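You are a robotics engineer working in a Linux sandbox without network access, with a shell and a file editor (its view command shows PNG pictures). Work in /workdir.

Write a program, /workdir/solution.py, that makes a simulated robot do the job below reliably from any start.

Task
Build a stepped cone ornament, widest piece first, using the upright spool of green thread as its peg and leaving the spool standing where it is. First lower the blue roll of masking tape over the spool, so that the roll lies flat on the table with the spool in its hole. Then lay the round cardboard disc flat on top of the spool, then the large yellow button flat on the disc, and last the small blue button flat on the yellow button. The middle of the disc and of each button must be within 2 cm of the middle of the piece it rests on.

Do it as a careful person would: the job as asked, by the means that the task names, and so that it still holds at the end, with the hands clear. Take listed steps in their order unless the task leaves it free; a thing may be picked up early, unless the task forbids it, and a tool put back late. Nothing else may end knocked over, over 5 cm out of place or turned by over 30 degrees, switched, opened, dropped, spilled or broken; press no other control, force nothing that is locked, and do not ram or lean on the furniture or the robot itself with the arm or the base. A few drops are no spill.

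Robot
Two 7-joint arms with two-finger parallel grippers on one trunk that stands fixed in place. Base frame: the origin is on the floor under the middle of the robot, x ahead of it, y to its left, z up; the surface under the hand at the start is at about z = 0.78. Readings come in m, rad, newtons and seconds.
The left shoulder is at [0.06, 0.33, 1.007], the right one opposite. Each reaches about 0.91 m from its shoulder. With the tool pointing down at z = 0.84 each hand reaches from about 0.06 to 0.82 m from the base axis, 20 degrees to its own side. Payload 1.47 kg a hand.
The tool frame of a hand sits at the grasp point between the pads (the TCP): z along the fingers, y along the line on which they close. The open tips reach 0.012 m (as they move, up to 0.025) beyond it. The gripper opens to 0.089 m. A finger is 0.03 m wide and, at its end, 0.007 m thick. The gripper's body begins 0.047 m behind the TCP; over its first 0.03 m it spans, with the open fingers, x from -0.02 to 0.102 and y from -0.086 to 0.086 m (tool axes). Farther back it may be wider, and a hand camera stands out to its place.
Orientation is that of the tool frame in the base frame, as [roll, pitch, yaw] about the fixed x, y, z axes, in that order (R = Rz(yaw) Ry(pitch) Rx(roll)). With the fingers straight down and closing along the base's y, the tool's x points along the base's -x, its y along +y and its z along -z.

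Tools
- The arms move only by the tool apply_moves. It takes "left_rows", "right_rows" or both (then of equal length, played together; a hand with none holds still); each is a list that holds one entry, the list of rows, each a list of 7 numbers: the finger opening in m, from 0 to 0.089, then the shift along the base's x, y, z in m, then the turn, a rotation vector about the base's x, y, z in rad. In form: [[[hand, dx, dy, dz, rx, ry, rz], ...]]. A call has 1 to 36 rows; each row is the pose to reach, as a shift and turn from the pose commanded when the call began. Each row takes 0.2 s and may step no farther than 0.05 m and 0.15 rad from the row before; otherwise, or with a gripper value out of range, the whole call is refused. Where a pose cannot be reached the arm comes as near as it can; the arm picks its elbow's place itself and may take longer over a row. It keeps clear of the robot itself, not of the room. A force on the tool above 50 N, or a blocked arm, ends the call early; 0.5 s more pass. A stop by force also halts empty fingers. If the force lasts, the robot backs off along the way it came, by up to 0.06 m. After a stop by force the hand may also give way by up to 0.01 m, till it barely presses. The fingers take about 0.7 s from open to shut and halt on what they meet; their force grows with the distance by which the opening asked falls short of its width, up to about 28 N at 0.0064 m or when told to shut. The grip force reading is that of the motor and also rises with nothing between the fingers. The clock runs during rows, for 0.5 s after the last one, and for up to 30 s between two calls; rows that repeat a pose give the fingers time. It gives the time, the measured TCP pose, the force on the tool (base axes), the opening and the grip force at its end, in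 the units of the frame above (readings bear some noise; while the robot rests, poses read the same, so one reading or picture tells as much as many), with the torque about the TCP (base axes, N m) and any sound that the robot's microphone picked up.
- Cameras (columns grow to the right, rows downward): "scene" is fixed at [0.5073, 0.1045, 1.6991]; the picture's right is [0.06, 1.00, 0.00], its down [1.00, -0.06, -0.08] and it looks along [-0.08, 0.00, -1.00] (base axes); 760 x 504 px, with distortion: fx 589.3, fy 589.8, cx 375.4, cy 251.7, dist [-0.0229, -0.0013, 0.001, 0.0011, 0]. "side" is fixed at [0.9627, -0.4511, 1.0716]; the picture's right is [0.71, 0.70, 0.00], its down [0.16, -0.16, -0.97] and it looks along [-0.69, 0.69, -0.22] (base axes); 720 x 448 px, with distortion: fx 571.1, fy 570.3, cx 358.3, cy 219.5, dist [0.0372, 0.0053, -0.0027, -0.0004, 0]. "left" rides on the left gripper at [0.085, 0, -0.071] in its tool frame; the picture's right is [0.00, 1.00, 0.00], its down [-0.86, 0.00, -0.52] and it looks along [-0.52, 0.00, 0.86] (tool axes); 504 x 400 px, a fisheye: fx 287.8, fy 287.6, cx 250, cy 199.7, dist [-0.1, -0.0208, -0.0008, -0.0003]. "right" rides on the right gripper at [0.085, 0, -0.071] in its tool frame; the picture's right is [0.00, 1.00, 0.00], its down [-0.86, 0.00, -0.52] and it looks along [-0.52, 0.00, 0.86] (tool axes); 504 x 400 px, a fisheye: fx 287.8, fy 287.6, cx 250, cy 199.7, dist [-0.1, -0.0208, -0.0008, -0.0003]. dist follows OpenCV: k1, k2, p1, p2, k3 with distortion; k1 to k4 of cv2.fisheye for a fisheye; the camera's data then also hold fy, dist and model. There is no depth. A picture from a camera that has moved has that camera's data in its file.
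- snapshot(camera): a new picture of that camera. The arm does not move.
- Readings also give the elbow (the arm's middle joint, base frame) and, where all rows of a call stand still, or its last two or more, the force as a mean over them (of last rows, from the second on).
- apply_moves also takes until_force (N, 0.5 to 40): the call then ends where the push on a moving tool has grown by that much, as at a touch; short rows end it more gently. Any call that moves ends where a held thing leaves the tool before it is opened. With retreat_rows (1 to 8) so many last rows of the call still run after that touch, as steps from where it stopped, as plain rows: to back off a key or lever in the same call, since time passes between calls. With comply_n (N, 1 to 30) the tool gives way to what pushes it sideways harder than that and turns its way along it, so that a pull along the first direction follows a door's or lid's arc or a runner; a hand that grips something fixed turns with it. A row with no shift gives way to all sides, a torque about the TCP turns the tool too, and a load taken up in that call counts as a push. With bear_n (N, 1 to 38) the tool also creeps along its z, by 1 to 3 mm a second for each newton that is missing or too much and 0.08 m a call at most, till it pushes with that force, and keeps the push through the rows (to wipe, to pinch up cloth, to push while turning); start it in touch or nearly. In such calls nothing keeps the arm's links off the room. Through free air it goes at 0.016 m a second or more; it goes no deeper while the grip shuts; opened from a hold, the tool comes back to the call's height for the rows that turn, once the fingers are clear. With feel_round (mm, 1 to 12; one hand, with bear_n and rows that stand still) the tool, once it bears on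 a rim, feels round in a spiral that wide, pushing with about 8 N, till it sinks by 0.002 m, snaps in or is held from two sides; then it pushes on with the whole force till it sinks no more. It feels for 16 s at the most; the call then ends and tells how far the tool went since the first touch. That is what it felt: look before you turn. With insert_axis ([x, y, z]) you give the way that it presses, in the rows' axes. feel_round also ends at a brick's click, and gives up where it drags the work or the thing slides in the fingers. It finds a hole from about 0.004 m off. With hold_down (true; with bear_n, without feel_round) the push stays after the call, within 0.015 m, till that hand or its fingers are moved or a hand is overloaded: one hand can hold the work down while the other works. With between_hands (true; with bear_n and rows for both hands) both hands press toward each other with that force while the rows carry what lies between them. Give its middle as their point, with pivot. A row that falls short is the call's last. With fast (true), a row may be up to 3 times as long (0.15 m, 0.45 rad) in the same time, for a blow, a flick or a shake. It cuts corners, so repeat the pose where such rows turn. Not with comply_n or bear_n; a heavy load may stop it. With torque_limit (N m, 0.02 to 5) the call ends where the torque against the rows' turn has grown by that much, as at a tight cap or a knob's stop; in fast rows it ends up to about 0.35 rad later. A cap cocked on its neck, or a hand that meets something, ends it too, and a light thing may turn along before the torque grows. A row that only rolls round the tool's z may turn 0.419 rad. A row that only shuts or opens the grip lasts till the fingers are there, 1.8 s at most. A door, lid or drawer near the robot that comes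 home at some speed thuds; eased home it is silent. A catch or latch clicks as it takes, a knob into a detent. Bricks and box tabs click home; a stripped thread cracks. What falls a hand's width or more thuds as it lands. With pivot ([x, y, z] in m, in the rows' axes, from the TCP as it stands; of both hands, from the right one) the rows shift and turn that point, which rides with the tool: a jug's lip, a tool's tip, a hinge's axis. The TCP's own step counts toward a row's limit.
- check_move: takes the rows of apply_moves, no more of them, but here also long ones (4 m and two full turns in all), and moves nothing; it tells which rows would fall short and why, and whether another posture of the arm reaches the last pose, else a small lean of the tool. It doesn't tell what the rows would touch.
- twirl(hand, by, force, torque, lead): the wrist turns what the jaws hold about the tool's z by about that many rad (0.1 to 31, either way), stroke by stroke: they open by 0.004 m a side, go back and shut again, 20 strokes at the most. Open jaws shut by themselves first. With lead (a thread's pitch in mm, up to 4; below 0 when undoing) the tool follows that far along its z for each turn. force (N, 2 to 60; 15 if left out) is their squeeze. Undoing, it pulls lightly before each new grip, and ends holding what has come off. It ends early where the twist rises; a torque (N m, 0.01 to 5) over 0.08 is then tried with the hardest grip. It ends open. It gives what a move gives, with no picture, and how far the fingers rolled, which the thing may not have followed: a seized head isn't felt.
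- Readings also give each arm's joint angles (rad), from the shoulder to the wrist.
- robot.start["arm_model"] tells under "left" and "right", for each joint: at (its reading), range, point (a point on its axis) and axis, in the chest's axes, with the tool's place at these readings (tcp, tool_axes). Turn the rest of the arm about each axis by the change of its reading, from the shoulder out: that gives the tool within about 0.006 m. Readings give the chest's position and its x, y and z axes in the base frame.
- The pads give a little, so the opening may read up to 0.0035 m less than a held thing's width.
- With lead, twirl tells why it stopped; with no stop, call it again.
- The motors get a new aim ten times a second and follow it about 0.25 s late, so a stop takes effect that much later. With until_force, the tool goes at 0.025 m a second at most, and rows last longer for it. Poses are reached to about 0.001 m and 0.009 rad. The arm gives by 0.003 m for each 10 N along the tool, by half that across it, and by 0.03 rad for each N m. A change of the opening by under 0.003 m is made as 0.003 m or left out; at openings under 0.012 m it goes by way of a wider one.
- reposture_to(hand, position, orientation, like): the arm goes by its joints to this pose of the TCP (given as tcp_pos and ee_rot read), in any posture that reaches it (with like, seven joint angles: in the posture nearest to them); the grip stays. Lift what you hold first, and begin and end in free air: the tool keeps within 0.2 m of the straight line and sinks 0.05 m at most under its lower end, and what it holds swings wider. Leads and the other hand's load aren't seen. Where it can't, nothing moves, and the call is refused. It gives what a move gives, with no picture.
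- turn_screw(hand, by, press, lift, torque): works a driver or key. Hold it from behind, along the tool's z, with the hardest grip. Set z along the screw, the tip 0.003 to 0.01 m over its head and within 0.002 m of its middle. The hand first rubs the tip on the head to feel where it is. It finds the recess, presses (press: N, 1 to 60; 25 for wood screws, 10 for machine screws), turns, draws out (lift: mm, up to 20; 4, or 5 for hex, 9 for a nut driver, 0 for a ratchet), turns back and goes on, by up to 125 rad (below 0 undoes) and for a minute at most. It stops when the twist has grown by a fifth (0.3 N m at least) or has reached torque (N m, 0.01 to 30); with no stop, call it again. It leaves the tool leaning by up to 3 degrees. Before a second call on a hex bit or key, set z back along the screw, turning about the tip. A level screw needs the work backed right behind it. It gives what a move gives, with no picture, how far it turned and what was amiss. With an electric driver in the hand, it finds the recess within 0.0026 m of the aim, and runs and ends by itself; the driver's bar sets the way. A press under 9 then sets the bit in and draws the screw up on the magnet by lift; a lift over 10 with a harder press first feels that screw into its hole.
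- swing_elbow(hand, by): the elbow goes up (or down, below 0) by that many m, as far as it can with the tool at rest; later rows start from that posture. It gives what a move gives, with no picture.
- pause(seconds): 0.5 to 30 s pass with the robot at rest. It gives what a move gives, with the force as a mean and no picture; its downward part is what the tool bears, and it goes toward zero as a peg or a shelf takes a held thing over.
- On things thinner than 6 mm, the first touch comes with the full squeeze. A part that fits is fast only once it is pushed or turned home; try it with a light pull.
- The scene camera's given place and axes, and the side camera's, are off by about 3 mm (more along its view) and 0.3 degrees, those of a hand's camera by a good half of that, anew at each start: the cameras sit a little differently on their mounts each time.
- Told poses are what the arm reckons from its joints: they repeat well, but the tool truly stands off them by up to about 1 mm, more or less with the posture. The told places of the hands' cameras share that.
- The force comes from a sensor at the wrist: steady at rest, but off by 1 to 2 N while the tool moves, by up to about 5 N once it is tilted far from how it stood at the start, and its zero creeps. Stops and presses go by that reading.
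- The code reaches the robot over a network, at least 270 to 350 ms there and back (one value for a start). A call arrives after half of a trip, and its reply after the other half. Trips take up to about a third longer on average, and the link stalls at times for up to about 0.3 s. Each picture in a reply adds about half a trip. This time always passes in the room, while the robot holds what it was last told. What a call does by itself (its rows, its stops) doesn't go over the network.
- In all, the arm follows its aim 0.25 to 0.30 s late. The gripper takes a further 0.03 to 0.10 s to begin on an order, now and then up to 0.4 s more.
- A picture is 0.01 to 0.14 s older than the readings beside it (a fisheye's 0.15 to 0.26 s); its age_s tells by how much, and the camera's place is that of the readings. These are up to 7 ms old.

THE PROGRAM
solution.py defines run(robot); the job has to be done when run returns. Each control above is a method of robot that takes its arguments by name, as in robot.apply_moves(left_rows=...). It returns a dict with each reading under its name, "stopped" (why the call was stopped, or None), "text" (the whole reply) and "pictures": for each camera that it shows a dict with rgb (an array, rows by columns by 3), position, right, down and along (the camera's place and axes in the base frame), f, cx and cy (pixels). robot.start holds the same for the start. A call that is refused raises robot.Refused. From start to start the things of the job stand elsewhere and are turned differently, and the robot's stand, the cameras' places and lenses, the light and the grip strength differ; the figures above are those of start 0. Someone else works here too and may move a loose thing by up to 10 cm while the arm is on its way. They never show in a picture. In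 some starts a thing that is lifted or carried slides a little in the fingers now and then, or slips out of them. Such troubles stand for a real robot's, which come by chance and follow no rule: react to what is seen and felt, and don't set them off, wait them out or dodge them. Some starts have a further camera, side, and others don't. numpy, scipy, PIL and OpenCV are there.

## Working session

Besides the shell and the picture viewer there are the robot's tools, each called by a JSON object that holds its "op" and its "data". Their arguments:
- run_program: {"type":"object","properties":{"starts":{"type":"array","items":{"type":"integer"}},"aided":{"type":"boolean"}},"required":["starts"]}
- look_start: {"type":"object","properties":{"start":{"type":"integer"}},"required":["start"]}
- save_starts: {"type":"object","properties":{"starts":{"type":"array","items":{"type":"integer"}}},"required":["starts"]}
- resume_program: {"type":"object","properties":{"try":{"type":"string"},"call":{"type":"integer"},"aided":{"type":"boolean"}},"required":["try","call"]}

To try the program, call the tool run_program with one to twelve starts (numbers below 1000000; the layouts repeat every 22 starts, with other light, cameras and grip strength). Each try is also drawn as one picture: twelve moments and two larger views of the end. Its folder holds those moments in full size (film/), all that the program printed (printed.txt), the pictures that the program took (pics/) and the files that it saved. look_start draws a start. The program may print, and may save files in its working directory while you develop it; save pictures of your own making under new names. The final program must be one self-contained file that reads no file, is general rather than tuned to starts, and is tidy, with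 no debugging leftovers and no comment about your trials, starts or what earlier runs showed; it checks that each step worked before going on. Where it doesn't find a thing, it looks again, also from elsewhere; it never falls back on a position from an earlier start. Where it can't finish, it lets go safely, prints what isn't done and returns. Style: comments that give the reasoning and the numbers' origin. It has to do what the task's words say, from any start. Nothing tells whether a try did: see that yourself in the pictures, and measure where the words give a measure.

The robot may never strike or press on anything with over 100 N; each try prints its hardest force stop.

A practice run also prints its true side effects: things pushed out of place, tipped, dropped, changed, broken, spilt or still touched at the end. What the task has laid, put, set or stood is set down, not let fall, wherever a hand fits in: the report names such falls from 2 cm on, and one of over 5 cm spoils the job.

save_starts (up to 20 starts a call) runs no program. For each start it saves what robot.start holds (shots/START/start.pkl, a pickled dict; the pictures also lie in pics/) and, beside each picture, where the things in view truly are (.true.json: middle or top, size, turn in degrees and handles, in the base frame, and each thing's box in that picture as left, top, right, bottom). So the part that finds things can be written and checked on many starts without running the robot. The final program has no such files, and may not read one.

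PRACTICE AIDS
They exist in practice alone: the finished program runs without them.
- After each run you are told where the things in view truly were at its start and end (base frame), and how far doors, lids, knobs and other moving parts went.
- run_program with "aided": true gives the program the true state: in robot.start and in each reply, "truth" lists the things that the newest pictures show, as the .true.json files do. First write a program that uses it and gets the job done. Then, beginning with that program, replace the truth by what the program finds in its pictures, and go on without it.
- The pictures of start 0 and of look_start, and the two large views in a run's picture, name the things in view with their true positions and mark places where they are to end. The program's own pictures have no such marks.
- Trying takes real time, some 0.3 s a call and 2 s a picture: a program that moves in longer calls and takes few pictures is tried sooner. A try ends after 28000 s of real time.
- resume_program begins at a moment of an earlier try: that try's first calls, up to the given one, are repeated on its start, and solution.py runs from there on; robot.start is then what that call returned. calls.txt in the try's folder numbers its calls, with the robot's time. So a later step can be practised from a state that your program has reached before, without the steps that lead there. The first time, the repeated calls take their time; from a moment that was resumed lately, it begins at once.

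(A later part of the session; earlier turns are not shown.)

{"op": "run_program", "data": {"starts": [110,111,112,113,114,115,116,117,118,119,120]}}

```text
start 110: the program ran to its end; ended at 185 s after 97 calls; force stops 0; side effects: none; picture: runs/022_start110/film.png
truly, at the start (base frame, m): masking tape middle [0.491, 0.235, 0.792], turned -13.0 degrees; marble table top [0.785, 0.0, 0.78], turned -90.0 degrees; cardboard disc middle [0.618, -0.011, 0.782], turned -43.0 degrees; thread spool middle [0.637, 0.121, 0.801], turned -90.0 degrees; button middle [0.515, -0.016, 0.782], turned 139.0 degrees; button middle [0.456, 0.027, 0.782], turned 109.0 degrees; wide blue brush middle [0.665, 0.37, 0.786], turned -88.0 degrees; thin red brush middle [0.7, 0.36, 0.783], turned -82.0 degrees; red paint pot middle [0.78, 0.27, 0.802], turned -90.0 degrees; sponge middle [0.71, 0.57, 0.796]; brush water glass middle [0.8, 0.45, 0.826], turned -90.0 degrees; red paint cap middle [0.815, 0.325, 0.785], turned -90.0 degrees
truly, at the end (base frame, m): masking tape middle [0.638, 0.12, 0.792], turned -20.0 degrees; marble table top [0.785, 0.0, 0.78], turned -90.0 degrees; cardboard disc middle [0.638, 0.122, 0.825], turned -27.0 degrees; thread spool middle [0.637, 0.121, 0.801], turned -90.0 degrees; button middle [0.639, 0.124, 0.829], turned 158.0 degrees; button middle [0.639, 0.125, 0.832], turned 127.0 degrees
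The ornament is built.

start 111: the program ran to its end; ended at 161 s after 87 calls; force stops 0; side effects: none; picture: runs/022_start111/film.png
truly, at the start (base frame, m): masking tape middle [0.433, 0.328, 0.792], turned -83.0 degrees; marble table top [0.785, 0.0, 0.78], turned -90.0 degrees; cardboard disc middle [0.451, -0.145, 0.782], turned -17.0 degrees; thread spool middle [0.76, 0.175, 0.801], turned -90.0 degrees; button middle [0.592, -0.172, 0.782], turned 23.0 degrees; button middle [0.47, 0.012, 0.782], turned 109.0 degrees; button middle [0.695, -0.262, 0.782], turned -90.0 degrees; button middle [0.678, -0.335, 0.782], turned 51.0 degrees; button middle [0.669, -0.372, 0.782], turned 98.0 degrees; wide blue brush middle [0.665, 0.37, 0.786], turned -88.0 degrees
truly, at the end (base frame, m): masking tape middle [0.76, 0.172, 0.792], turned -125.0 degrees; marble table top [0.785, 0.0, 0.78], turned -90.0 degrees; cardboard disc middle [0.761, 0.174, 0.825], turned 21.0 degrees; thread spool middle [0.76, 0.175, 0.801], turned -90.0 degrees; button middle [0.762, 0.175, 0.829], turned 54.0 degrees; button middle [0.762, 0.176, 0.832], turned 136.0 degrees
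truly, parts that move: loaded hot glue stick slides from 0 (shut) to 46 (open) mm: 0 at the start, 0 to 0 on the way, 0 at the end
The ornament is built.

start 112: the program ran to its end; ended at 165 s after 89 calls; force stops 0; side effects: none; picture: runs/022_start112/film.png
truly, at the start (base frame, m): masking tape middle [0.535, 0.201, 0.792], turned -71.0 degrees; marble table top [0.785, -0.05, 0.78], turned -90.0 degrees; cardboard disc middle [0.568, -0.156, 0.782], turned 69.0 degrees; thread spool middle [0.675, 0.065, 0.801], turned -90.0 degrees; button middle [0.652, -0.151, 0.782], turned -82.0 degrees; button middle [0.462, -0.064, 0.782], turned -140.0 degrees; button middle [0.695, -0.312, 0.782], turned -90.0 degrees; button middle [0.678, -0.385, 0.782], turned 51.0 degrees; button middle [0.669, -0.422, 0.782], turned 98.0 degrees; drip tile middle [0.77, -0.395, 0.783], turned -82.0 degrees; crayon middle [0.665, -0.52, 0.784], turned -90.0 degrees; hot glue gun middle [0.77, -0.52, 0.832], turned 90.0 degrees; glue gun trigger middle [0.77, -0.514, 0.815], turned to -0.0 degrees (shut 0.0, open 24.0); loaded hot glue stick middle [0.77, -0.567, 0.884], slid to 0.0 (shut 0.0, open 0.046); cardboard base middle [0.88, -0.39, 0.782], turned -86.0 degrees; eraser middle [0.67, -0.62, 0.786], turned -90.0 degrees
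truly, at the end (base frame, m): masking tape middle [0.676, 0.063, 0.792], turned -80.0 degrees; marble table top [0.785, -0.05, 0.78], turned -90.0 degrees; cardboard disc middle [0.676, 0.064, 0.825], turned 90.0 degrees; thread spool middle [0.675, 0.065, 0.801], turned -90.0 degrees; button middle [0.675, 0.066, 0.829], turned -67.0 degrees; button middle [0.676, 0.067, 0.832], turned -120.0 degrees
truly, parts that move: glue gun trigger turns from 0 (shut) to 24 (open) degrees: -0 at the start, -0 to -0 on the way, -0 at the end; loaded hot glue stick slides from 0 (shut) to 46 (open) mm: 0 at the start, 0 to 0 on the way, 0 at the end
The ornament is built.

start 113: the program ran to its end; ended at 175 s after 97 calls; force stops 0; side effects: none; picture: runs/022_start113/film.png
truly, at the start (base frame, m): masking tape middle [0.391, 0.291, 0.792], turned 112.0 degrees; marble table top [0.735, 0.0, 0.78], turned -90.0 degrees; cardboard disc middle [0.375, -0.078, 0.782], turned 124.0 degrees; thread spool middle [0.608, 0.075, 0.801], turned -90.0 degrees; button middle [0.446, 0.041, 0.782], turned -175.0 degrees; button middle [0.479, 0.072, 0.782], turned -133.0 degrees; wide blue brush middle [0.615, 0.37, 0.786], turned -88.0 degrees; button middle [0.645, -0.262, 0.782], turned -90.0 degrees; thin red brush middle [0.65, 0.36, 0.783], turned -82.0 degrees; button middle [0.628, -0.335, 0.782], turned 51.0 degrees; button middle [0.619, -0.372, 0.782], turned 98.0 degrees; red paint pot middle [0.73, 0.27, 0.802], turned -90.0 degrees; drip tile middle [0.72, -0.345, 0.783], turned -82.0 degrees; brush water glass middle [0.75, 0.45, 0.826], turned -90.0 degrees; red paint cap middle [0.765, 0.325, 0.785], turned -90.0 degrees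; sponge middle [0.66, 0.57, 0.796]
truly, at the end (base frame, m): masking tape middle [0.608, 0.075, 0.792], turned 95.0 degrees; marble table top [0.735, 0.0, 0.78], turned -90.0 degrees; cardboard disc middle [0.61, 0.074, 0.825], turned 150.0 degrees; thread spool middle [0.608, 0.075, 0.801], turned -90.0 degrees; button middle [0.61, 0.076, 0.829], turned -169.0 degrees; button middle [0.61, 0.077, 0.832], turned -127.0 degrees; crayon middle [0.615, -0.47, 0.784], turned -90.0 degrees; eraser middle [0.62, -0.57, 0.786], turned -90.0 degrees; wide blue brush middle [0.615, 0.37, 0.786], turned -88.0 degrees; button middle [0.619, -0.372, 0.782], turned 98.0 degrees; button middle [0.628, -0.335, 0.782], turned 51.0 degrees; sponge middle [0.66, 0.57, 0.796]
truly, parts that move: loaded hot glue stick slides from 0 (shut) to 46 (open) mm: 0 at the start, 0 to 0 on the way, 0 at the end
The ornament is built.

start 114: the program ran to its end; ended at 180 s after 92 calls; force stops 0; side effects: none; picture: runs/022_start114/film.png
truly, at the start (base frame, m): masking tape middle [0.493, 0.233, 0.792], turned -91.0 degrees; marble table top [0.785, 0.0, 0.78], turned -90.0 degrees; cardboard disc middle [0.449, -0.106, 0.782], turned -164.0 degrees; thread spool middle [0.546, 0.07, 0.801], turned -90.0 degrees; button middle [0.505, -0.224, 0.782], turned 164.0 degrees; button middle [0.582, -0.021, 0.782], turned -113.0 degrees; button middle [0.695, -0.262, 0.782], turned -90.0 degrees; button middle [0.678, -0.335, 0.782], turned 51.0 degrees; button middle [0.669, -0.372, 0.782], turned 98.0 degrees; wide blue brush middle [0.665, 0.37, 0.786], turned -88.0 degrees; thin red brush middle [0.7, 0.36, 0.783], turned -82.0 degrees; crayon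 middle [0.665, -0.47, 0.784], turned -90.0 degrees
truly, at the end (base frame, m): masking tape middle [0.547, 0.068, 0.792], turned -106.0 degrees; cardboard disc middle [0.547, 0.069, 0.825], turned -144.0 degrees; thread spool middle [0.546, 0.07, 0.801], turned -90.0 degrees; button middle [0.546, 0.07, 0.829], turned -169.0 degrees; button middle [0.546, 0.071, 0.832], turned -107.0 degrees
The ornament is built.

start 115: the program ran to its end; ended at 156 s after 87 calls; force stops 0; side effects: none; picture: runs/022_start115/film.png
truly, at the start (base frame, m): masking tape middle [0.297, 0.158, 0.792], turned 77.0 degrees; marble table top [0.635, -0.15, 0.78], turned -90.0 degrees; cardboard disc middle [0.273, -0.165, 0.782], turned -49.0 degrees; thread spool middle [0.588, -0.129, 0.801], turned -90.0 degrees; button middle [0.383, -0.145, 0.782], turned 167.0 degrees; button middle [0.404, -0.066, 0.782], turned -23.0 degrees; wide blue brush middle [0.515, 0.22, 0.786], turned -88.0 degrees; red paint pot middle [0.63, 0.12, 0.802], turned -90.0 degrees; thin red brush middle [0.55, 0.21, 0.783], turned -82.0 degrees; red paint cap middle [0.665, 0.175, 0.785], turned -90.0 degrees; button middle [0.545, -0.412, 0.782], turned -90.0 degrees; brush water glass middle [0.65, 0.3, 0.826], turned -90.0 degrees; button middle [0.528, -0.485, 0.782], turned 51.0 degrees; button middle [0.519, -0.522, 0.782], turned 98.0 degrees; plywood base middle [0.78, 0.18, 0.783], turned -95.0 degrees; drip tile middle [0.62, -0.495, 0.783], turned -82.0 degrees
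truly, at the end (base frame, m): masking tape middle [0.59, -0.13, 0.792], turned 35.0 degrees; marble table top [0.635, -0.15, 0.78], turned -90.0 degrees; cardboard disc middle [0.588, -0.129, 0.825], turned -66.0 degrees; thread spool middle [0.588, -0.129, 0.801], turned -90.0 degrees; button middle [0.589, -0.129, 0.829], turned 157.0 degrees; button middle [0.589, -0.13, 0.832], turned -39.0 degrees; button middle [0.519, -0.522, 0.782], turned 98.0 degrees; button middle [0.528, -0.485, 0.782], turned 51.0 degrees; sponge middle [0.56, 0.42, 0.796]; crayon middle [0.515, -0.62, 0.784], turned -90.0 degrees; button middle [0.545, -0.412, 0.782], turned -90.0 degrees; sanding block middle [0.56, 0.56, 0.795], turned -90.0 degrees; loaded hot glue stick middle [0.62, -0.667, 0.884], slid to 0.0 (shut 0.0, open 0.046); hot glue gun middle [0.62, -0.62, 0.832], turned 90.0 degrees; drip tile middle [0.62, -0.495, 0.783], turned -82.0 degrees; glue gun trigger middle [0.62, -0.614, 0.815], turned to -0.0 degrees (shut 0.0, open 24.0)
truly, parts that move: loaded hot glue stick slides from 0 (shut) to 46 (open) mm: 0 at the start, 0 to 0 on the way, 0 at the end; glue gun trigger turns from 0 (shut) to 24 (open) degrees: -0 at the start, -0 to -0 on the way, -0 at the end
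The ornament is built.

start 116: the program ran to its end; ended at 156 s after 87 calls; force stops 0; side effects: none; picture: runs/022_start116/film.png
truly, at the start (base frame, m): masking tape middle [0.543, 0.223, 0.792], turned -25.0 degrees; marble table top [0.785, -0.1, 0.78], turned -90.0 degrees; cardboard disc middle [0.459, -0.231, 0.782], turned 0.0 degrees; thread spool middle [0.672, -0.141, 0.801], turned -90.0 degrees; button middle [0.613, -0.248, 0.782], turned 1.0 degrees; button middle [0.527, -0.041, 0.782], turned 132.0 degrees; wide blue brush middle [0.665, 0.27, 0.786], turned -88.0 degrees
truly, at the end (base frame, m): masking tape middle [0.673, -0.143, 0.792], turned 5.0 degrees; marble table top [0.785, -0.1, 0.78], turned -90.0 degrees; cardboard disc middle [0.672, -0.14, 0.825], turned 4.0 degrees; thread spool middle [0.672, -0.141, 0.801], turned -90.0 degrees; button middle [0.672, -0.138, 0.829], turned 11.0 degrees; button middle [0.674, -0.141, 0.832], turned 119.0 degrees
truly, parts that move: glue gun trigger turns from 0 (shut) to 24 (open) degrees: -0 at the start, -0 to -0 on the way, -0 at the end; loaded hot glue stick slides from 0 (shut) to 46 (open) mm: 0 at the start, 0 to 0 on the way, 0 at the end
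The ornament is built.

start 117: the program ran to its end; ended at 159 s after 87 calls; force stops 0; side effects: none; picture: runs/022_start117/film.png
truly, at the start (base frame, m): masking tape middle [0.449, 0.134, 0.792], turned 77.0 degrees; marble table top [0.785, 0.0, 0.78], turned -90.0 degrees; cardboard disc middle [0.563, -0.118, 0.782], turned 51.0 degrees; thread spool middle [0.648, 0.073, 0.801], turned -90.0 degrees; button middle [0.568, -0.029, 0.782], turned -109.0 degrees; button middle [0.478, 0.006, 0.782], turned -64.0 degrees
truly, at the end (base frame, m): masking tape middle [0.65, 0.074, 0.792], turned 80.0 degrees; marble table top [0.785, 0.0, 0.78], turned -90.0 degrees; cardboard disc middle [0.649, 0.072, 0.825], turned 69.0 degrees; thread spool middle [0.648, 0.073, 0.801], turned -90.0 degrees; button middle [0.651, 0.073, 0.829], turned -98.0 degrees; button middle [0.652, 0.073, 0.832], turned -49.0 degrees
The ornament is built.

start 118: the program ran to its end; ended at 191 s after 93 calls; force stops 0; side effects: none; picture: runs/022_start118/film.png
truly, at the start (base frame, m): masking tape middle [0.499, 0.19, 0.792], turned -87.0 degrees; marble table top [0.735, -0.05, 0.78], turned -90.0 degrees; cardboard disc middle [0.451, -0.162, 0.782], turned 78.0 degrees; thread spool middle [0.545, 0.034, 0.801], turned -90.0 degrees; button middle [0.501, -0.218, 0.782], turned -56.0 degrees; button middle [0.506, -0.05, 0.782], turned 157.0 degrees; wide blue brush middle [0.615, 0.32, 0.786], turned -88.0 degrees; thin red brush middle [0.65, 0.31, 0.783], turned -82.0 degrees; red paint pot middle [0.73, 0.22, 0.802], turned -90.0 degrees; red paint cap middle [0.765, 0.275, 0.785], turned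 -90.0 degrees
truly, at the end (base frame, m): masking tape middle [0.545, 0.033, 0.792], turned -69.0 degrees; marble table top [0.735, -0.05, 0.78], turned -90.0 degrees; cardboard disc middle [0.546, 0.034, 0.825], turned 92.0 degrees; thread spool middle [0.545, 0.034, 0.801], turned -90.0 degrees; button middle [0.546, 0.035, 0.829], turned -34.0 degrees; button middle [0.545, 0.037, 0.832], turned 145.0 degrees; crayon middle [0.615, -0.52, 0.784], turned -90.0 degrees; button middle [0.619, -0.422, 0.782], turned 98.0 degrees; button middle [0.628, -0.385, 0.782], turned 51.0 degrees; eraser middle [0.62, -0.62, 0.786], turned -90.0 degrees; sponge middle [0.66, 0.52, 0.796]; wide blue brush middle [0.615, 0.32, 0.786], turned -88.0 degrees
truly, parts that move: glue gun trigger turns from 0 (shut) to 24 (open) degrees: -0 at the start, -0 to -0 on the way, -0 at the end; loaded hot glue stick slides from 0 (shut) to 46 (open) mm: 0 at the start, 0 to 0 on the way, 0 at the end
The ornament is built.

start 119: the program ran to its end; ended at 157 s after 87 calls; force stops 0; side effects: none; picture: runs/022_start119/film.png
truly, at the start (base frame, m): masking tape middle [0.494, 0.127, 0.792], turned 111.0 degrees; marble table top [0.785, 0.0, 0.78], turned -90.0 degrees; cardboard disc middle [0.497, -0.104, 0.782], turned -64.0 degrees; thread spool middle [0.651, -0.034, 0.801], turned -90.0 degrees; button middle [0.564, -0.203, 0.782], turned 88.0 degrees; button middle [0.544, 0.034, 0.782], turned -134.0 degrees; button middle [0.695, -0.262, 0.782], turned -90.0 degrees; button middle [0.678, -0.335, 0.782], turned 51.0 degrees; button middle [0.669, -0.372, 0.782], turned 98.0 degrees
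truly, at the end (base frame, m): masking tape middle [0.654, -0.034, 0.792], turned 90.0 degrees; marble table top [0.785, 0.0, 0.78], turned -90.0 degrees; cardboard disc middle [0.653, -0.034, 0.825], turned -64.0 degrees; thread spool middle [0.651, -0.034, 0.801], turned -90.0 degrees; button middle [0.653, -0.033, 0.829], turned 102.0 degrees; button middle [0.654, -0.034, 0.832], turned -145.0 degrees
truly, parts that move: glue gun trigger turns from 0 (shut) to 24 (open) degrees: -0 at the start, -0 to -0 on the way, -0 at the end; loaded hot glue stick slides from 0 (shut) to 46 (open) mm: 0 at the start, 0 to 0 on the way, 0 at the end
The ornament is built.

start 120: the program ran to its end; ended at 167 s after 95 calls; force stops 0; side effects: none; picture: runs/022_start120/film.png
truly, at the start (base frame, m): masking tape middle [0.596, 0.021, 0.792], turned 150.0 degrees; marble table top [0.785, 0.05, 0.78], turned -90.0 degrees; cardboard disc middle [0.469, -0.005, 0.782], turned -76.0 degrees; thread spool middle [0.593, 0.136, 0.801], turned -90.0 degrees; button middle [0.413, 0.003, 0.782], turned -118.0 degrees; button middle [0.426, 0.079, 0.782], turned -125.0 degrees; wide blue brush middle [0.665, 0.42, 0.786], turned -88.0 degrees; thin red brush middle [0.7, 0.41, 0.783], turned -82.0 degrees
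truly, at the end (base frame, m): masking tape middle [0.594, 0.137, 0.792], turned 159.0 degrees; marble table top [0.785, 0.05, 0.78], turned -90.0 degrees; cardboard disc middle [0.594, 0.135, 0.825], turned -30.0 degrees; thread spool middle [0.593, 0.136, 0.801], turned -90.0 degrees; button middle [0.595, 0.136, 0.829], turned -96.0 degrees; button middle [0.593, 0.138, 0.832], turned -111.0 degrees
The ornament is built.
```

```bash
cd /workdir && python3 dev/an.py 022; for r in runs/022*; do grep -h "recheck" $r/trace.txt | awk -v r=$(basename $r) '{for(i=1;i<=NF;i++) if($i ~ /^q[0-9]/) print substr($i,2), r, $2, $(i-1), $(i+3)}'; done | sort -n | head -8;  for r in runs/022*; do grep -h "examine" $r/trace.txt | awk -v r=$(basename $r) '{for(i=1;i<=NF;i++) if($i ~ /^q[0-9]/) print substr($i,2), r, $2, $(i-1), $(i+3)}'; done | sort -n | head -8
```

```text
022_start110 97 cal [7, 1] [0.0, 0.5, 0.2, -0.2] #30 recheck-card-no; #30 pick-card-no
022_start111 87 cal [3, 1] [-0.2, 1.1, 0.6, -0.1] 
022_start112 89 cal [7, 2] [0.0, 0.1, 0.8, -1.3] 
022_start113 97 cal [6, 1] [0.3, 1.1, 0.4, -0.0] #50 recheck-yell-no; #50 pick-yell-no
022_start114 92 cal [1, 2] [0.3, 0.2, -0.0, -0.8] 
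022_start115 87 cal [1, 6] [0.2, 0.2, -0.3, -0.9] 
022_start116 87 cal [1, 5] [0.1, 1.4, 0.9, 0.3] 
022_start117 87 cal [6, 1] [-0.2, 0.7, -0.0, -0.4] 
022_start118 93 cal [6, 2] [0.2, 0.5, 0.2, -0.5] 
022_start119 87 cal [1, 7] [0.2, 0.6, -0.2, -0.5] 
022_start120 95 cal [4, 0] [-0.3, 0.3, -0.2, -1.0] #30 recheck-card-no; #30 pick-card-no
0.66 022_start118 spool True 0.8015]
0.67 022_start116 yellow True 0.8290]
0.77 022_start114 yellow True 0.7820]
0.77 022_start119 blue True 0.7820]
0.78 022_start115 yellow True 0.8290]
0.78 022_start119 yellow True 0.8290]
0.80 022_start112 yellow True 0.7820]
0.81 022_start116 roll True 0.7925]
0.84 022_start114 spool True 0.8015]
0.86 022_start116 spool True 0.8015]
0.86 022_start120 spool True 0.8015]
0.87 022_start110 spool True 0.8015]
0.87 022_start112 cardboard True 0.8250]
0.87 022_start113 spool True 0.8015]
0.88 022_start114 yellow True 0.7820]
0.88 022_start116 cardboard True 0.8250]
```

{"op": "run_program", "data": {"starts": [121,122,123,124,125,126,127,128,129,130,131]}}

```text
start 121: the program ran to its end; ended at 208 s after 115 calls; force stops 0; side effects: none; picture: runs/023_start121/film.png
truly, at the start (base frame, m): masking tape middle [0.543, 0.215, 0.792], turned -71.0 degrees; marble table top [0.785, 0.0, 0.78], turned -90.0 degrees; cardboard disc middle [0.473, -0.135, 0.782], turned -45.0 degrees; thread spool middle [0.632, 0.068, 0.801], turned -90.0 degrees; button middle [0.631, -0.166, 0.782], turned 54.0 degrees; button middle [0.441, 0.039, 0.782], turned -13.0 degrees; button middle [0.695, -0.262, 0.782], turned -90.0 degrees; button middle [0.678, -0.335, 0.782], turned 51.0 degrees; button middle [0.669, -0.372, 0.782], turned 98.0 degrees; wide blue brush middle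 [0.665, 0.37, 0.786], turned -88.0 degrees; thin red brush middle [0.7, 0.36, 0.783], turned -82.0 degrees; crayon middle [0.665, -0.47, 0.784], turned -90.0 degrees
truly, at the end (base frame, m): masking tape middle [0.634, 0.066, 0.792], turned -81.0 degrees; marble table top [0.785, 0.0, 0.78], turned -90.0 degrees; cardboard disc middle [0.632, 0.067, 0.825], turned -16.0 degrees; thread spool middle [0.632, 0.068, 0.801], turned -90.0 degrees; button middle [0.632, 0.068, 0.829], turned 73.0 degrees; button middle [0.633, 0.068, 0.832], turned 0.0 degrees
truly, parts that move: glue gun trigger turns from 0 (shut) to 24 (open) degrees: -0 at the start, -0 to -0 on the way, -0 at the end
The roll of tape slipped out of the fingers.
The cardboard disc slipped out of the fingers.
The ornament is built.

start 122: the program ran to its end; ended at 193 s after 99 calls; force stops 0; side effects: none; picture: runs/023_start122/film.png
truly, at the start (base frame, m): masking tape middle [0.63, 0.148, 0.792], turned 94.0 degrees; marble table top [0.735, 0.0, 0.78], turned -90.0 degrees; cardboard disc middle [0.473, -0.089, 0.782], turned 62.0 degrees; thread spool middle [0.608, -0.052, 0.801], turned -90.0 degrees; button middle [0.498, 0.005, 0.782], turned -66.0 degrees; button middle [0.478, 0.041, 0.782], turned -76.0 degrees; button middle [0.645, -0.262, 0.782], turned -90.0 degrees; button middle [0.628, -0.335, 0.782], turned 51.0 degrees; button middle [0.619, -0.372, 0.782], turned 98.0 degrees; crayon middle [0.615, -0.47, 0.784], turned -90.0 degrees; drip tile middle [0.72, -0.345, 0.783], turned -82.0 degrees; hot glue gun middle [0.72, -0.47, 0.832], turned 90.0 degrees; loaded hot glue stick middle [0.72, -0.517, 0.884], slid to 0.0 (shut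 0.0, open 0.046); glue gun trigger middle [0.72, -0.464, 0.815], turned to -0.0 degrees (shut 0.0, open 24.0); sponge middle [0.66, 0.57, 0.796]; sanding block middle [0.66, 0.71, 0.795], turned -90.0 degrees
truly, at the end (base frame, m): masking tape middle [0.605, -0.053, 0.792], turned 81.0 degrees; marble table top [0.735, 0.0, 0.78], turned -90.0 degrees; cardboard disc middle [0.609, -0.052, 0.825], turned 24.0 degrees; thread spool middle [0.608, -0.052, 0.801], turned -90.0 degrees; button middle [0.612, -0.051, 0.829], turned -63.0 degrees; button middle [0.614, -0.052, 0.832], turned -102.0 degrees; crayon middle [0.615, -0.47, 0.784], turned -90.0 degrees; eraser middle [0.62, -0.57, 0.786], turned -90.0 degrees; button middle [0.619, -0.372, 0.782], turned 98.0 degrees; wide blue brush middle [0.615, 0.37, 0.786], turned -88.0 degrees; button middle [0.628, -0.335, 0.782], turned 51.0 degrees
truly, parts that move: loaded hot glue stick slides from 0 (shut) to 46 (open) mm: 0 at the start, 0 to 0 on the way, 0 at the end; glue gun trigger turns from 0 (shut) to 24 (open) degrees: -0 at the start, -0 to -0 on the way, -0 at the end
The ornament is built.

start 123: the program ran to its end; ended at 154 s after 87 calls; force stops 0; side effects: none; picture: runs/023_start123/film.png
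truly, at the start (base frame, m): masking tape middle [0.518, 0.195, 0.792], turned 132.0 degrees; marble table top [0.785, 0.05, 0.78], turned -90.0 degrees; cardboard disc middle [0.562, -0.014, 0.782], turned -22.0 degrees; thread spool middle [0.699, 0.077, 0.801], turned -90.0 degrees; button middle [0.533, -0.081, 0.782], turned 25.0 degrees; button middle [0.45, 0.052, 0.782], turned -107.0 degrees; button middle [0.695, -0.212, 0.782], turned -90.0 degrees
truly, at the end (base frame, m): masking tape middle [0.697, 0.076, 0.792], turned 123.0 degrees; marble table top [0.785, 0.05, 0.78], turned -90.0 degrees; cardboard disc middle [0.7, 0.076, 0.825], turned -10.0 degrees; thread spool middle [0.699, 0.077, 0.801], turned -90.0 degrees; button middle [0.701, 0.076, 0.829], turned 61.0 degrees; button middle [0.701, 0.077, 0.832], turned -97.0 degrees
The ornament is built.

start 124: the program ran to its end; ended at 151 s after 87 calls; force stops 0; side effects: none; picture: runs/023_start124/film.png
truly, at the start (base frame, m): masking tape middle [0.51, 0.111, 0.792], turned -175.0 degrees; marble table top [0.735, 0.05, 0.78], turned -90.0 degrees; cardboard disc middle [0.387, 0.008, 0.782], turned -173.0 degrees; thread spool middle [0.692, 0.089, 0.801], turned -90.0 degrees; button middle [0.557, -0.026, 0.782], turned -4.0 degrees; button middle [0.571, 0.247, 0.782], turned 171.0 degrees; button middle [0.645, -0.212, 0.782], turned -90.0 degrees; button middle [0.628, -0.285, 0.782], turned 51.0 degrees; button middle [0.619, -0.322, 0.782], turned 98.0 degrees
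truly, at the end (base frame, m): masking tape middle [0.693, 0.089, 0.792], turned -171.0 degrees; marble table top [0.735, 0.05, 0.78], turned -90.0 degrees; cardboard disc middle [0.694, 0.088, 0.825], turned -150.0 degrees; thread spool middle [0.692, 0.089, 0.801], turned -90.0 degrees; button middle [0.694, 0.089, 0.829], turned 9.0 degrees; button middle [0.694, 0.087, 0.832], turned 159.0 degrees; eraser middle [0.62, -0.52, 0.786], turned -90.0 degrees; crayon middle [0.615, -0.42, 0.784], turned -90.0 degrees; wide blue brush middle [0.615, 0.42, 0.786], turned -88.0 degrees; button middle [0.619, -0.322, 0.782], turned 98.0 degrees; thin red brush middle [0.65, 0.41, 0.783], turned -82.0 degrees
truly, parts that move: loaded hot glue stick slides from 0 (shut) to 46 (open) mm: 0 at the start, 0 to 0 on the way, 0 at the end; glue gun trigger turns from 0 (shut) to 24 (open) degrees: -0 at the start, -0 to -0 on the way, -0 at the end
The ornament is built.

start 125: the program ran to its end; ended at 230 s after 128 calls; force stops 0; side effects: none; picture: runs/023_start125/film.png
truly, at the start (base frame, m): masking tape middle [0.549, 0.311, 0.792], turned 50.0 degrees; marble table top [0.785, 0.0, 0.78], turned -90.0 degrees; cardboard disc middle [0.552, -0.116, 0.782], turned 17.0 degrees; thread spool middle [0.718, 0.082, 0.801], turned -90.0 degrees; button middle [0.582, -0.211, 0.782], turned -158.0 degrees; button middle [0.51, 0.004, 0.782], turned 82.0 degrees; wide blue brush middle [0.665, 0.37, 0.786], turned -88.0 degrees; thin red brush middle [0.7, 0.36, 0.783], turned -82.0 degrees; red paint pot middle [0.78, 0.27, 0.802], turned -90.0 degrees
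truly, at the end (base frame, m): masking tape middle [0.718, 0.082, 0.792], turned 22.0 degrees; marble table top [0.785, 0.0, 0.78], turned -90.0 degrees; cardboard disc middle [0.718, 0.081, 0.825], turned 39.0 degrees; thread spool middle [0.718, 0.082, 0.801], turned -90.0 degrees; button middle [0.719, 0.084, 0.829], turned 13.0 degrees; button middle [0.718, 0.085, 0.832], turned 110.0 degrees
truly, parts that move: loaded hot glue stick slides from 0 (shut) to 46 (open) mm: 0 at the start, 0 to 0 on the way, 0 at the end
The roll of tape slipped out of the fingers.
The yellow button slipped out of the fingers.
The ornament is built.

start 126: the program ran to its end; ended at 158 s after 87 calls; force stops 0; side effects: none; picture: runs/023_start126/film.png
truly, at the start (base frame, m): masking tape middle [0.491, 0.269, 0.792], turned 158.0 degrees; marble table top [0.785, 0.0, 0.78], turned -90.0 degrees; cardboard disc middle [0.493, -0.112, 0.782], turned 155.0 degrees; thread spool middle [0.746, 0.086, 0.801], turned -90.0 degrees; button middle [0.576, -0.07, 0.782], turned -170.0 degrees; button middle [0.477, 0.023, 0.782], turned 138.0 degrees; button middle [0.695, -0.262, 0.782], turned -90.0 degrees; button middle [0.678, -0.335, 0.782], turned 51.0 degrees; button middle [0.669, -0.372, 0.782], turned 98.0 degrees; wide blue brush middle [0.665, 0.37, 0.786], turned -88.0 degrees; thin red brush middle [0.7, 0.36, 0.783], turned -82.0 degrees; crayon middle [0.665, -0.47, 0.784], turned -90.0 degrees; red paint pot middle [0.78, 0.27, 0.802], turned -90.0 degrees; drip tile middle [0.77, -0.345, 0.783], turned -82.0 degrees
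truly, at the end (base frame, m): masking tape middle [0.747, 0.088, 0.792], turned -169.0 degrees; marble table top [0.785, 0.0, 0.78], turned -90.0 degrees; cardboard disc middle [0.747, 0.086, 0.825], turned -179.0 degrees; thread spool middle [0.746, 0.086, 0.801], turned -90.0 degrees; button middle [0.748, 0.087, 0.829], turned -150.0 degrees; button middle [0.748, 0.087, 0.832], turned 157.0 degrees
The ornament is built.

start 127: the program ran to its end; ended at 221 s after 113 calls; force stops 0; side effects: none; picture: runs/023_start127/film.png
truly, at the start (base frame, m): masking tape middle [0.64, 0.105, 0.792], turned -174.0 degrees; marble table top [0.735, 0.0, 0.78], turned -90.0 degrees; cardboard disc middle [0.436, -0.122, 0.782], turned -166.0 degrees; thread spool middle [0.55, 0.026, 0.801], turned -90.0 degrees; button middle [0.56, -0.139, 0.782], turned -41.0 degrees; button middle [0.346, 0.07, 0.782], turned -23.0 degrees; button middle [0.645, -0.262, 0.782], turned -90.0 degrees; button middle [0.628, -0.335, 0.782], turned 51.0 degrees; button middle [0.619, -0.372, 0.782], turned 98.0 degrees; wide blue brush middle [0.615, 0.37, 0.786], turned -88.0 degrees; thin red brush middle [0.65, 0.36, 0.783], turned -82.0 degrees; red paint pot middle [0.73, 0.27, 0.802], turned -90.0 degrees; crayon middle [0.615, -0.47, 0.784], turned -90.0 degrees; drip tile middle [0.72, -0.345, 0.783], turned -82.0 degrees
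truly, at the end (base frame, m): masking tape middle [0.551, 0.026, 0.792], turned 175.0 degrees; marble table top [0.735, 0.0, 0.78], turned -90.0 degrees; cardboard disc middle [0.551, 0.025, 0.825], turned -149.0 degrees; thread spool middle [0.55, 0.026, 0.801], turned -90.0 degrees; button middle [0.55, 0.026, 0.829], turned 11.0 degrees; button middle [0.551, 0.026, 0.832], turned -41.0 degrees; crayon middle [0.615, -0.47, 0.784], turned -90.0 degrees; eraser middle [0.62, -0.57, 0.786], turned -90.0 degrees; wide blue brush middle [0.615, 0.37, 0.786], turned -88.0 degrees; button middle [0.619, -0.372, 0.782], turned 98.0 degrees; button middle [0.628, -0.335, 0.782], turned 51.0 degrees; sponge middle [0.66, 0.57, 0.796]
truly, parts that move: loaded hot glue stick slides from 0 (shut) to 46 (open) mm: 0 at the start, 0 to 0 on the way, 0 at the end; glue gun trigger turns from 0 (shut) to 24 (open) degrees: -0 at the start, -0 to -0 on the way, -0 at the end
The cardboard disc slipped out of the fingers.
The ornament is built.

start 128: the program ran to its end; ended at 170 s after 89 calls; force stops 0; side effects: none; picture: runs/023_start128/film.png
truly, at the start (base frame, m): masking tape middle [0.517, 0.211, 0.792], turned -180.0 degrees; marble table top [0.785, -0.1, 0.78], turned -90.0 degrees; cardboard disc middle [0.574, -0.122, 0.782], turned 58.0 degrees; thread spool middle [0.457, -0.149, 0.801], turned -90.0 degrees; button middle [0.599, -0.193, 0.782], turned -78.0 degrees; button middle [0.576, -0.021, 0.782], turned 13.0 degrees; wide blue brush middle [0.665, 0.27, 0.786], turned -88.0 degrees; thin red brush middle [0.7, 0.26, 0.783], turned -82.0 degrees; red paint pot middle [0.78, 0.17, 0.802], turned -90.0 degrees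; button middle [0.695, -0.362, 0.782], turned -90.0 degrees; button middle [0.678, -0.435, 0.782], turned 51.0 degrees; button middle [0.669, -0.472, 0.782], turned 98.0 degrees; red paint cap middle [0.815, 0.225, 0.785], turned -90.0 degrees; crayon middle [0.665, -0.57, 0.784], turned -90.0 degrees; drip tile middle [0.77, -0.445, 0.783], turned -82.0 degrees; brush water glass middle [0.8, 0.35, 0.826], turned -90.0 degrees
truly, at the end (base frame, m): masking tape middle [0.456, -0.151, 0.792], turned 145.0 degrees; marble table top [0.785, -0.1, 0.78], turned -90.0 degrees; cardboard disc middle [0.458, -0.148, 0.825], turned 61.0 degrees; thread spool middle [0.457, -0.149, 0.801], turned -90.0 degrees; button middle [0.458, -0.147, 0.829], turned -85.0 degrees; button middle [0.459, -0.145, 0.832], turned -5.0 degrees
The ornament is built.

start 129: the program ran to its end; ended at 169 s after 95 calls; force stops 0; side effects: none; picture: runs/023_start129/film.png
truly, at the start (base frame, m): masking tape middle [0.286, 0.119, 0.792], turned 1.0 degrees; marble table top [0.585, -0.1, 0.78], turned -90.0 degrees; cardboard disc middle [0.355, -0.131, 0.782], turned 20.0 degrees; thread spool middle [0.652, -0.054, 0.801], turned -90.0 degrees; button middle [0.326, -0.074, 0.782], turned 82.0 degrees; button middle [0.443, -0.021, 0.782], turned -84.0 degrees; button middle [0.495, -0.362, 0.782], turned -90.0 degrees; button middle [0.478, -0.435, 0.782], turned 51.0 degrees; drip tile middle [0.57, -0.445, 0.783], turned -82.0 degrees; button middle [0.469, -0.472, 0.782], turned 98.0 degrees; cardboard base middle [0.68, -0.44, 0.782], turned -86.0 degrees; hot glue gun middle [0.57, -0.57, 0.832], turned 90.0 degrees; wide blue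 brush middle [0.465, 0.27, 0.786], turned -88.0 degrees; glue gun trigger middle [0.57, -0.564, 0.815], turned to -0.0 degrees (shut 0.0, open 24.0); red paint pot middle [0.58, 0.17, 0.802], turned -90.0 degrees; thin red brush middle [0.5, 0.26, 0.783], turned -82.0 degrees
truly, at the end (base frame, m): masking tape middle [0.654, -0.054, 0.792], turned -1.0 degrees; marble table top [0.585, -0.1, 0.78], turned -90.0 degrees; cardboard disc middle [0.653, -0.054, 0.825], turned -20.0 degrees; thread spool middle [0.652, -0.054, 0.801], turned -90.0 degrees; button middle [0.653, -0.055, 0.829], turned 64.0 degrees; button middle [0.654, -0.057, 0.832], turned -99.0 degrees; button middle [0.469, -0.472, 0.782], turned 98.0 degrees; crayon middle [0.465, -0.57, 0.784], turned -90.0 degrees; button middle [0.478, -0.435, 0.782], turned 51.0 degrees; sponge middle [0.51, 0.47, 0.796]; loaded hot glue stick middle [0.57, -0.617, 0.884], slid to 0.0 (shut 0.0, open 0.046); button middle [0.495, -0.362, 0.782], turned -90.0 degrees; sanding block middle [0.51, 0.61, 0.795], turned -90.0 degrees; hot glue gun middle [0.57, -0.57, 0.832], turned 90.0 degrees; eraser middle [0.47, -0.67, 0.786], turned -90.0 degrees; glue gun trigger middle [0.57, -0.564, 0.815], turned to -0.0 degrees (shut 0.0, open 24.0)
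truly, parts that move: glue gun trigger turns from 0 (shut) to 24 (open) degrees: -0 at the start, -0 to -0 on the way, -0 at the end; loaded hot glue stick slides from 0 (shut) to 46 (open) mm: 0 at the start, 0 to 0 on the way, 0 at the end
The ornament is built.

start 130: the program ran to its end; ended at 171 s after 95 calls; force stops 0; side effects: none; picture: runs/023_start130/film.png
truly, at the start (base frame, m): masking tape middle [0.514, 0.238, 0.792], turned 86.0 degrees; marble table top [0.735, 0.05, 0.78], turned -90.0 degrees; cardboard disc middle [0.522, -0.05, 0.782], turned 112.0 degrees; thread spool middle [0.663, 0.017, 0.801], turned -90.0 degrees; button middle [0.487, 0.016, 0.782], turned -7.0 degrees; button middle [0.486, 0.105, 0.782], turned -172.0 degrees; button middle [0.645, -0.212, 0.782], turned -90.0 degrees; button middle [0.628, -0.285, 0.782], turned 51.0 degrees; button middle [0.619, -0.322, 0.782], turned 98.0 degrees; drip tile middle [0.72, -0.295, 0.783], turned -82.0 degrees; crayon middle [0.615, -0.42, 0.784], turned -90.0 degrees
truly, at the end (base frame, m): masking tape middle [0.665, 0.015, 0.792], turned 69.0 degrees; marble table top [0.735, 0.05, 0.78], turned -90.0 degrees; cardboard disc middle [0.664, 0.017, 0.825], turned 161.0 degrees; thread spool middle [0.663, 0.017, 0.801], turned -90.0 degrees; button middle [0.665, 0.019, 0.829], turned 0.0 degrees; button middle [0.666, 0.02, 0.832], turned -172.0 degrees; eraser middle [0.62, -0.52, 0.786], turned -90.0 degrees; wide blue brush middle [0.615, 0.42, 0.786], turned -88.0 degrees; crayon middle [0.615, -0.42, 0.784], turned -90.0 degrees; thin red brush middle [0.65, 0.41, 0.783], turned -82.0 degrees; button middle [0.619, -0.322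, 0.782], turned 98.0 degrees
truly, parts that move: loaded hot glue stick slides from 0 (shut) to 46 (open) mm: 0 at the start, 0 to 0 on the way, 0 at the end; glue gun trigger turns from 0 (shut) to 24 (open) degrees: -0 at the start, -0 to -0 on the way, -0 at the end
The ornament is built.

start 131: the program ran to its end; ended at 159 s after 87 calls; force stops 0; side effects: none; picture: runs/023_start131/film.png
truly, at the start (base frame, m): masking tape middle [0.728, 0.193, 0.792], turned 163.0 degrees; marble table top [0.735, 0.05, 0.78], turned -90.0 degrees; cardboard disc middle [0.406, -0.102, 0.782], turned 158.0 degrees; thread spool middle [0.585, 0.057, 0.801], turned -90.0 degrees; button middle [0.453, -0.013, 0.782], turned 88.0 degrees; button middle [0.4, 0.028, 0.782], turned -89.0 degrees; wide blue brush middle [0.615, 0.42, 0.786], turned -88.0 degrees; thin red brush middle [0.65, 0.41, 0.783], turned -82.0 degrees; red paint pot middle [0.73, 0.32, 0.802], turned -90.0 degrees; button middle [0.645, -0.212, 0.782], turned -90.0 degrees; button middle [0.628, -0.285, 0.782], turned 51.0 degrees; button middle [0.619, -0.322, 0.782], turned 98.0 degrees
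truly, at the end (base frame, m): masking tape middle [0.585, 0.056, 0.792], turned 149.0 degrees; marble table top [0.735, 0.05, 0.78], turned -90.0 degrees; cardboard disc middle [0.586, 0.056, 0.825], turned -179.0 degrees; thread spool middle [0.585, 0.057, 0.801], turned -90.0 degrees; button middle [0.586, 0.056, 0.829], turned 101.0 degrees; button middle [0.587, 0.056, 0.832], turned -77.0 degrees; eraser middle [0.62, -0.52, 0.786], turned -90.0 degrees; crayon middle [0.615, -0.42, 0.784], turned -90.0 degrees; wide blue brush middle [0.615, 0.42, 0.786], turned -88.0 degrees; button middle [0.619, -0.322, 0.782], turned 98.0 degrees; thin red brush middle [0.65, 0.41, 0.783], turned -82.0 degrees
truly, parts that move: loaded hot glue stick slides from 0 (shut) to 46 (open) mm: 0 at the start, 0 to 0 on the way, 0 at the end
The ornament is built.
```

```bash
cd /workdir && python3 dev/an.py 023; for r in runs/023*; do grep -h "recheck" $r/trace.txt | awk -v r=$(basename $r) '{for(i=1;i<=NF;i++) if($i ~ /^q[0-9]/) print substr($i,2), r, $2, $(i-1), $(i+3)}'; done | sort -n | head -6;  for r in runs/023*; do grep -h "examine" $r/trace.txt | awk -v r=$(basename $r) '{for(i=1;i<=NF;i++) if($i ~ /^q[0-9]/) print substr($i,2), r, $2, $(i-1), $(i+3)}'; done | sort -n | head -4; for r in runs/02[23]*; do echo -n "$(basename $r):$(grep survey $r/trace.txt | grep -o 'q0' | wc -l) "; done
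```

```text
023_start121 115 cal [7, 2] [0.1, 0.5, 0.4, -0.7] #16 SLIP; #48 SLIP
023_start122 99 cal [0, 5] [0.5, 0.8, 1.0, -0.3] #32 recheck-card-no; #32 pick-card-no
023_start123 87 cal [7, 1] [4.0, 0.7, -0.0, -0.4] 
023_start124 87 cal [8, 0] [-0.1, 0.3, -0.3, -0.7] 
023_start125 128 cal [10, 1] [-0.1, 0.5, 0.2, -0.7] #16 SLIP; #67 SLIP; #81 pick-yell-no
023_start126 87 cal [7, 1] [-0.2, -0.1, -0.6, -1.1] 
023_start127 113 cal [7, 3] [0.3, 0.8, -0.0, -0.5] #36 SLIP; #64 recheck-yell-no; #64 pick-yell-no
023_start128 89 cal [1, 4] [0.6, 0.4, -0.0, -0.5] 
023_start129 95 cal [1, 9] [0.4, 0.5, -0.0, -0.5] #12 recheck-roll-no; #12 pick-roll-no
023_start130 95 cal [9, 1] [0.7, 1.1, 0.6, -0.1] #30 recheck-card-no; #30 pick-card-no
023_start131 87 cal [5, 1] [0.4, 1.0, 0.2, -0.3] 
0.67 023_start126 spool True 0.8015]
0.71 023_start131 yellow True 0.7820]
0.72 023_start128 yellow True 0.8290]
0.78 023_start129 yellow True 0.8290]
0.79 023_start130 roll True 0.7925]
0.81 023_start122 roll True 0.7925]
0.71 023_start127 yellow True 0.7820]
0.75 023_start125 yellow True 0.7820]
0.86 023_start127 spool True 0.8015]
0.87 023_start123 cardboard True 0.8250]
022_start110:5 022_start111:5 022_start112:5 022_start113:5 022_start114:4 022_start115:5 022_start116:5 022_start117:5 022_start118:5 022_start119:5 022_start120:5 023_start121:5 023_start122:5 023_start123:5 023_start124:5 023_start125:5 023_start126:5 023_start127:5 023_start128:5 023_start129:5 023_start130:5 023_start131:5 
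```

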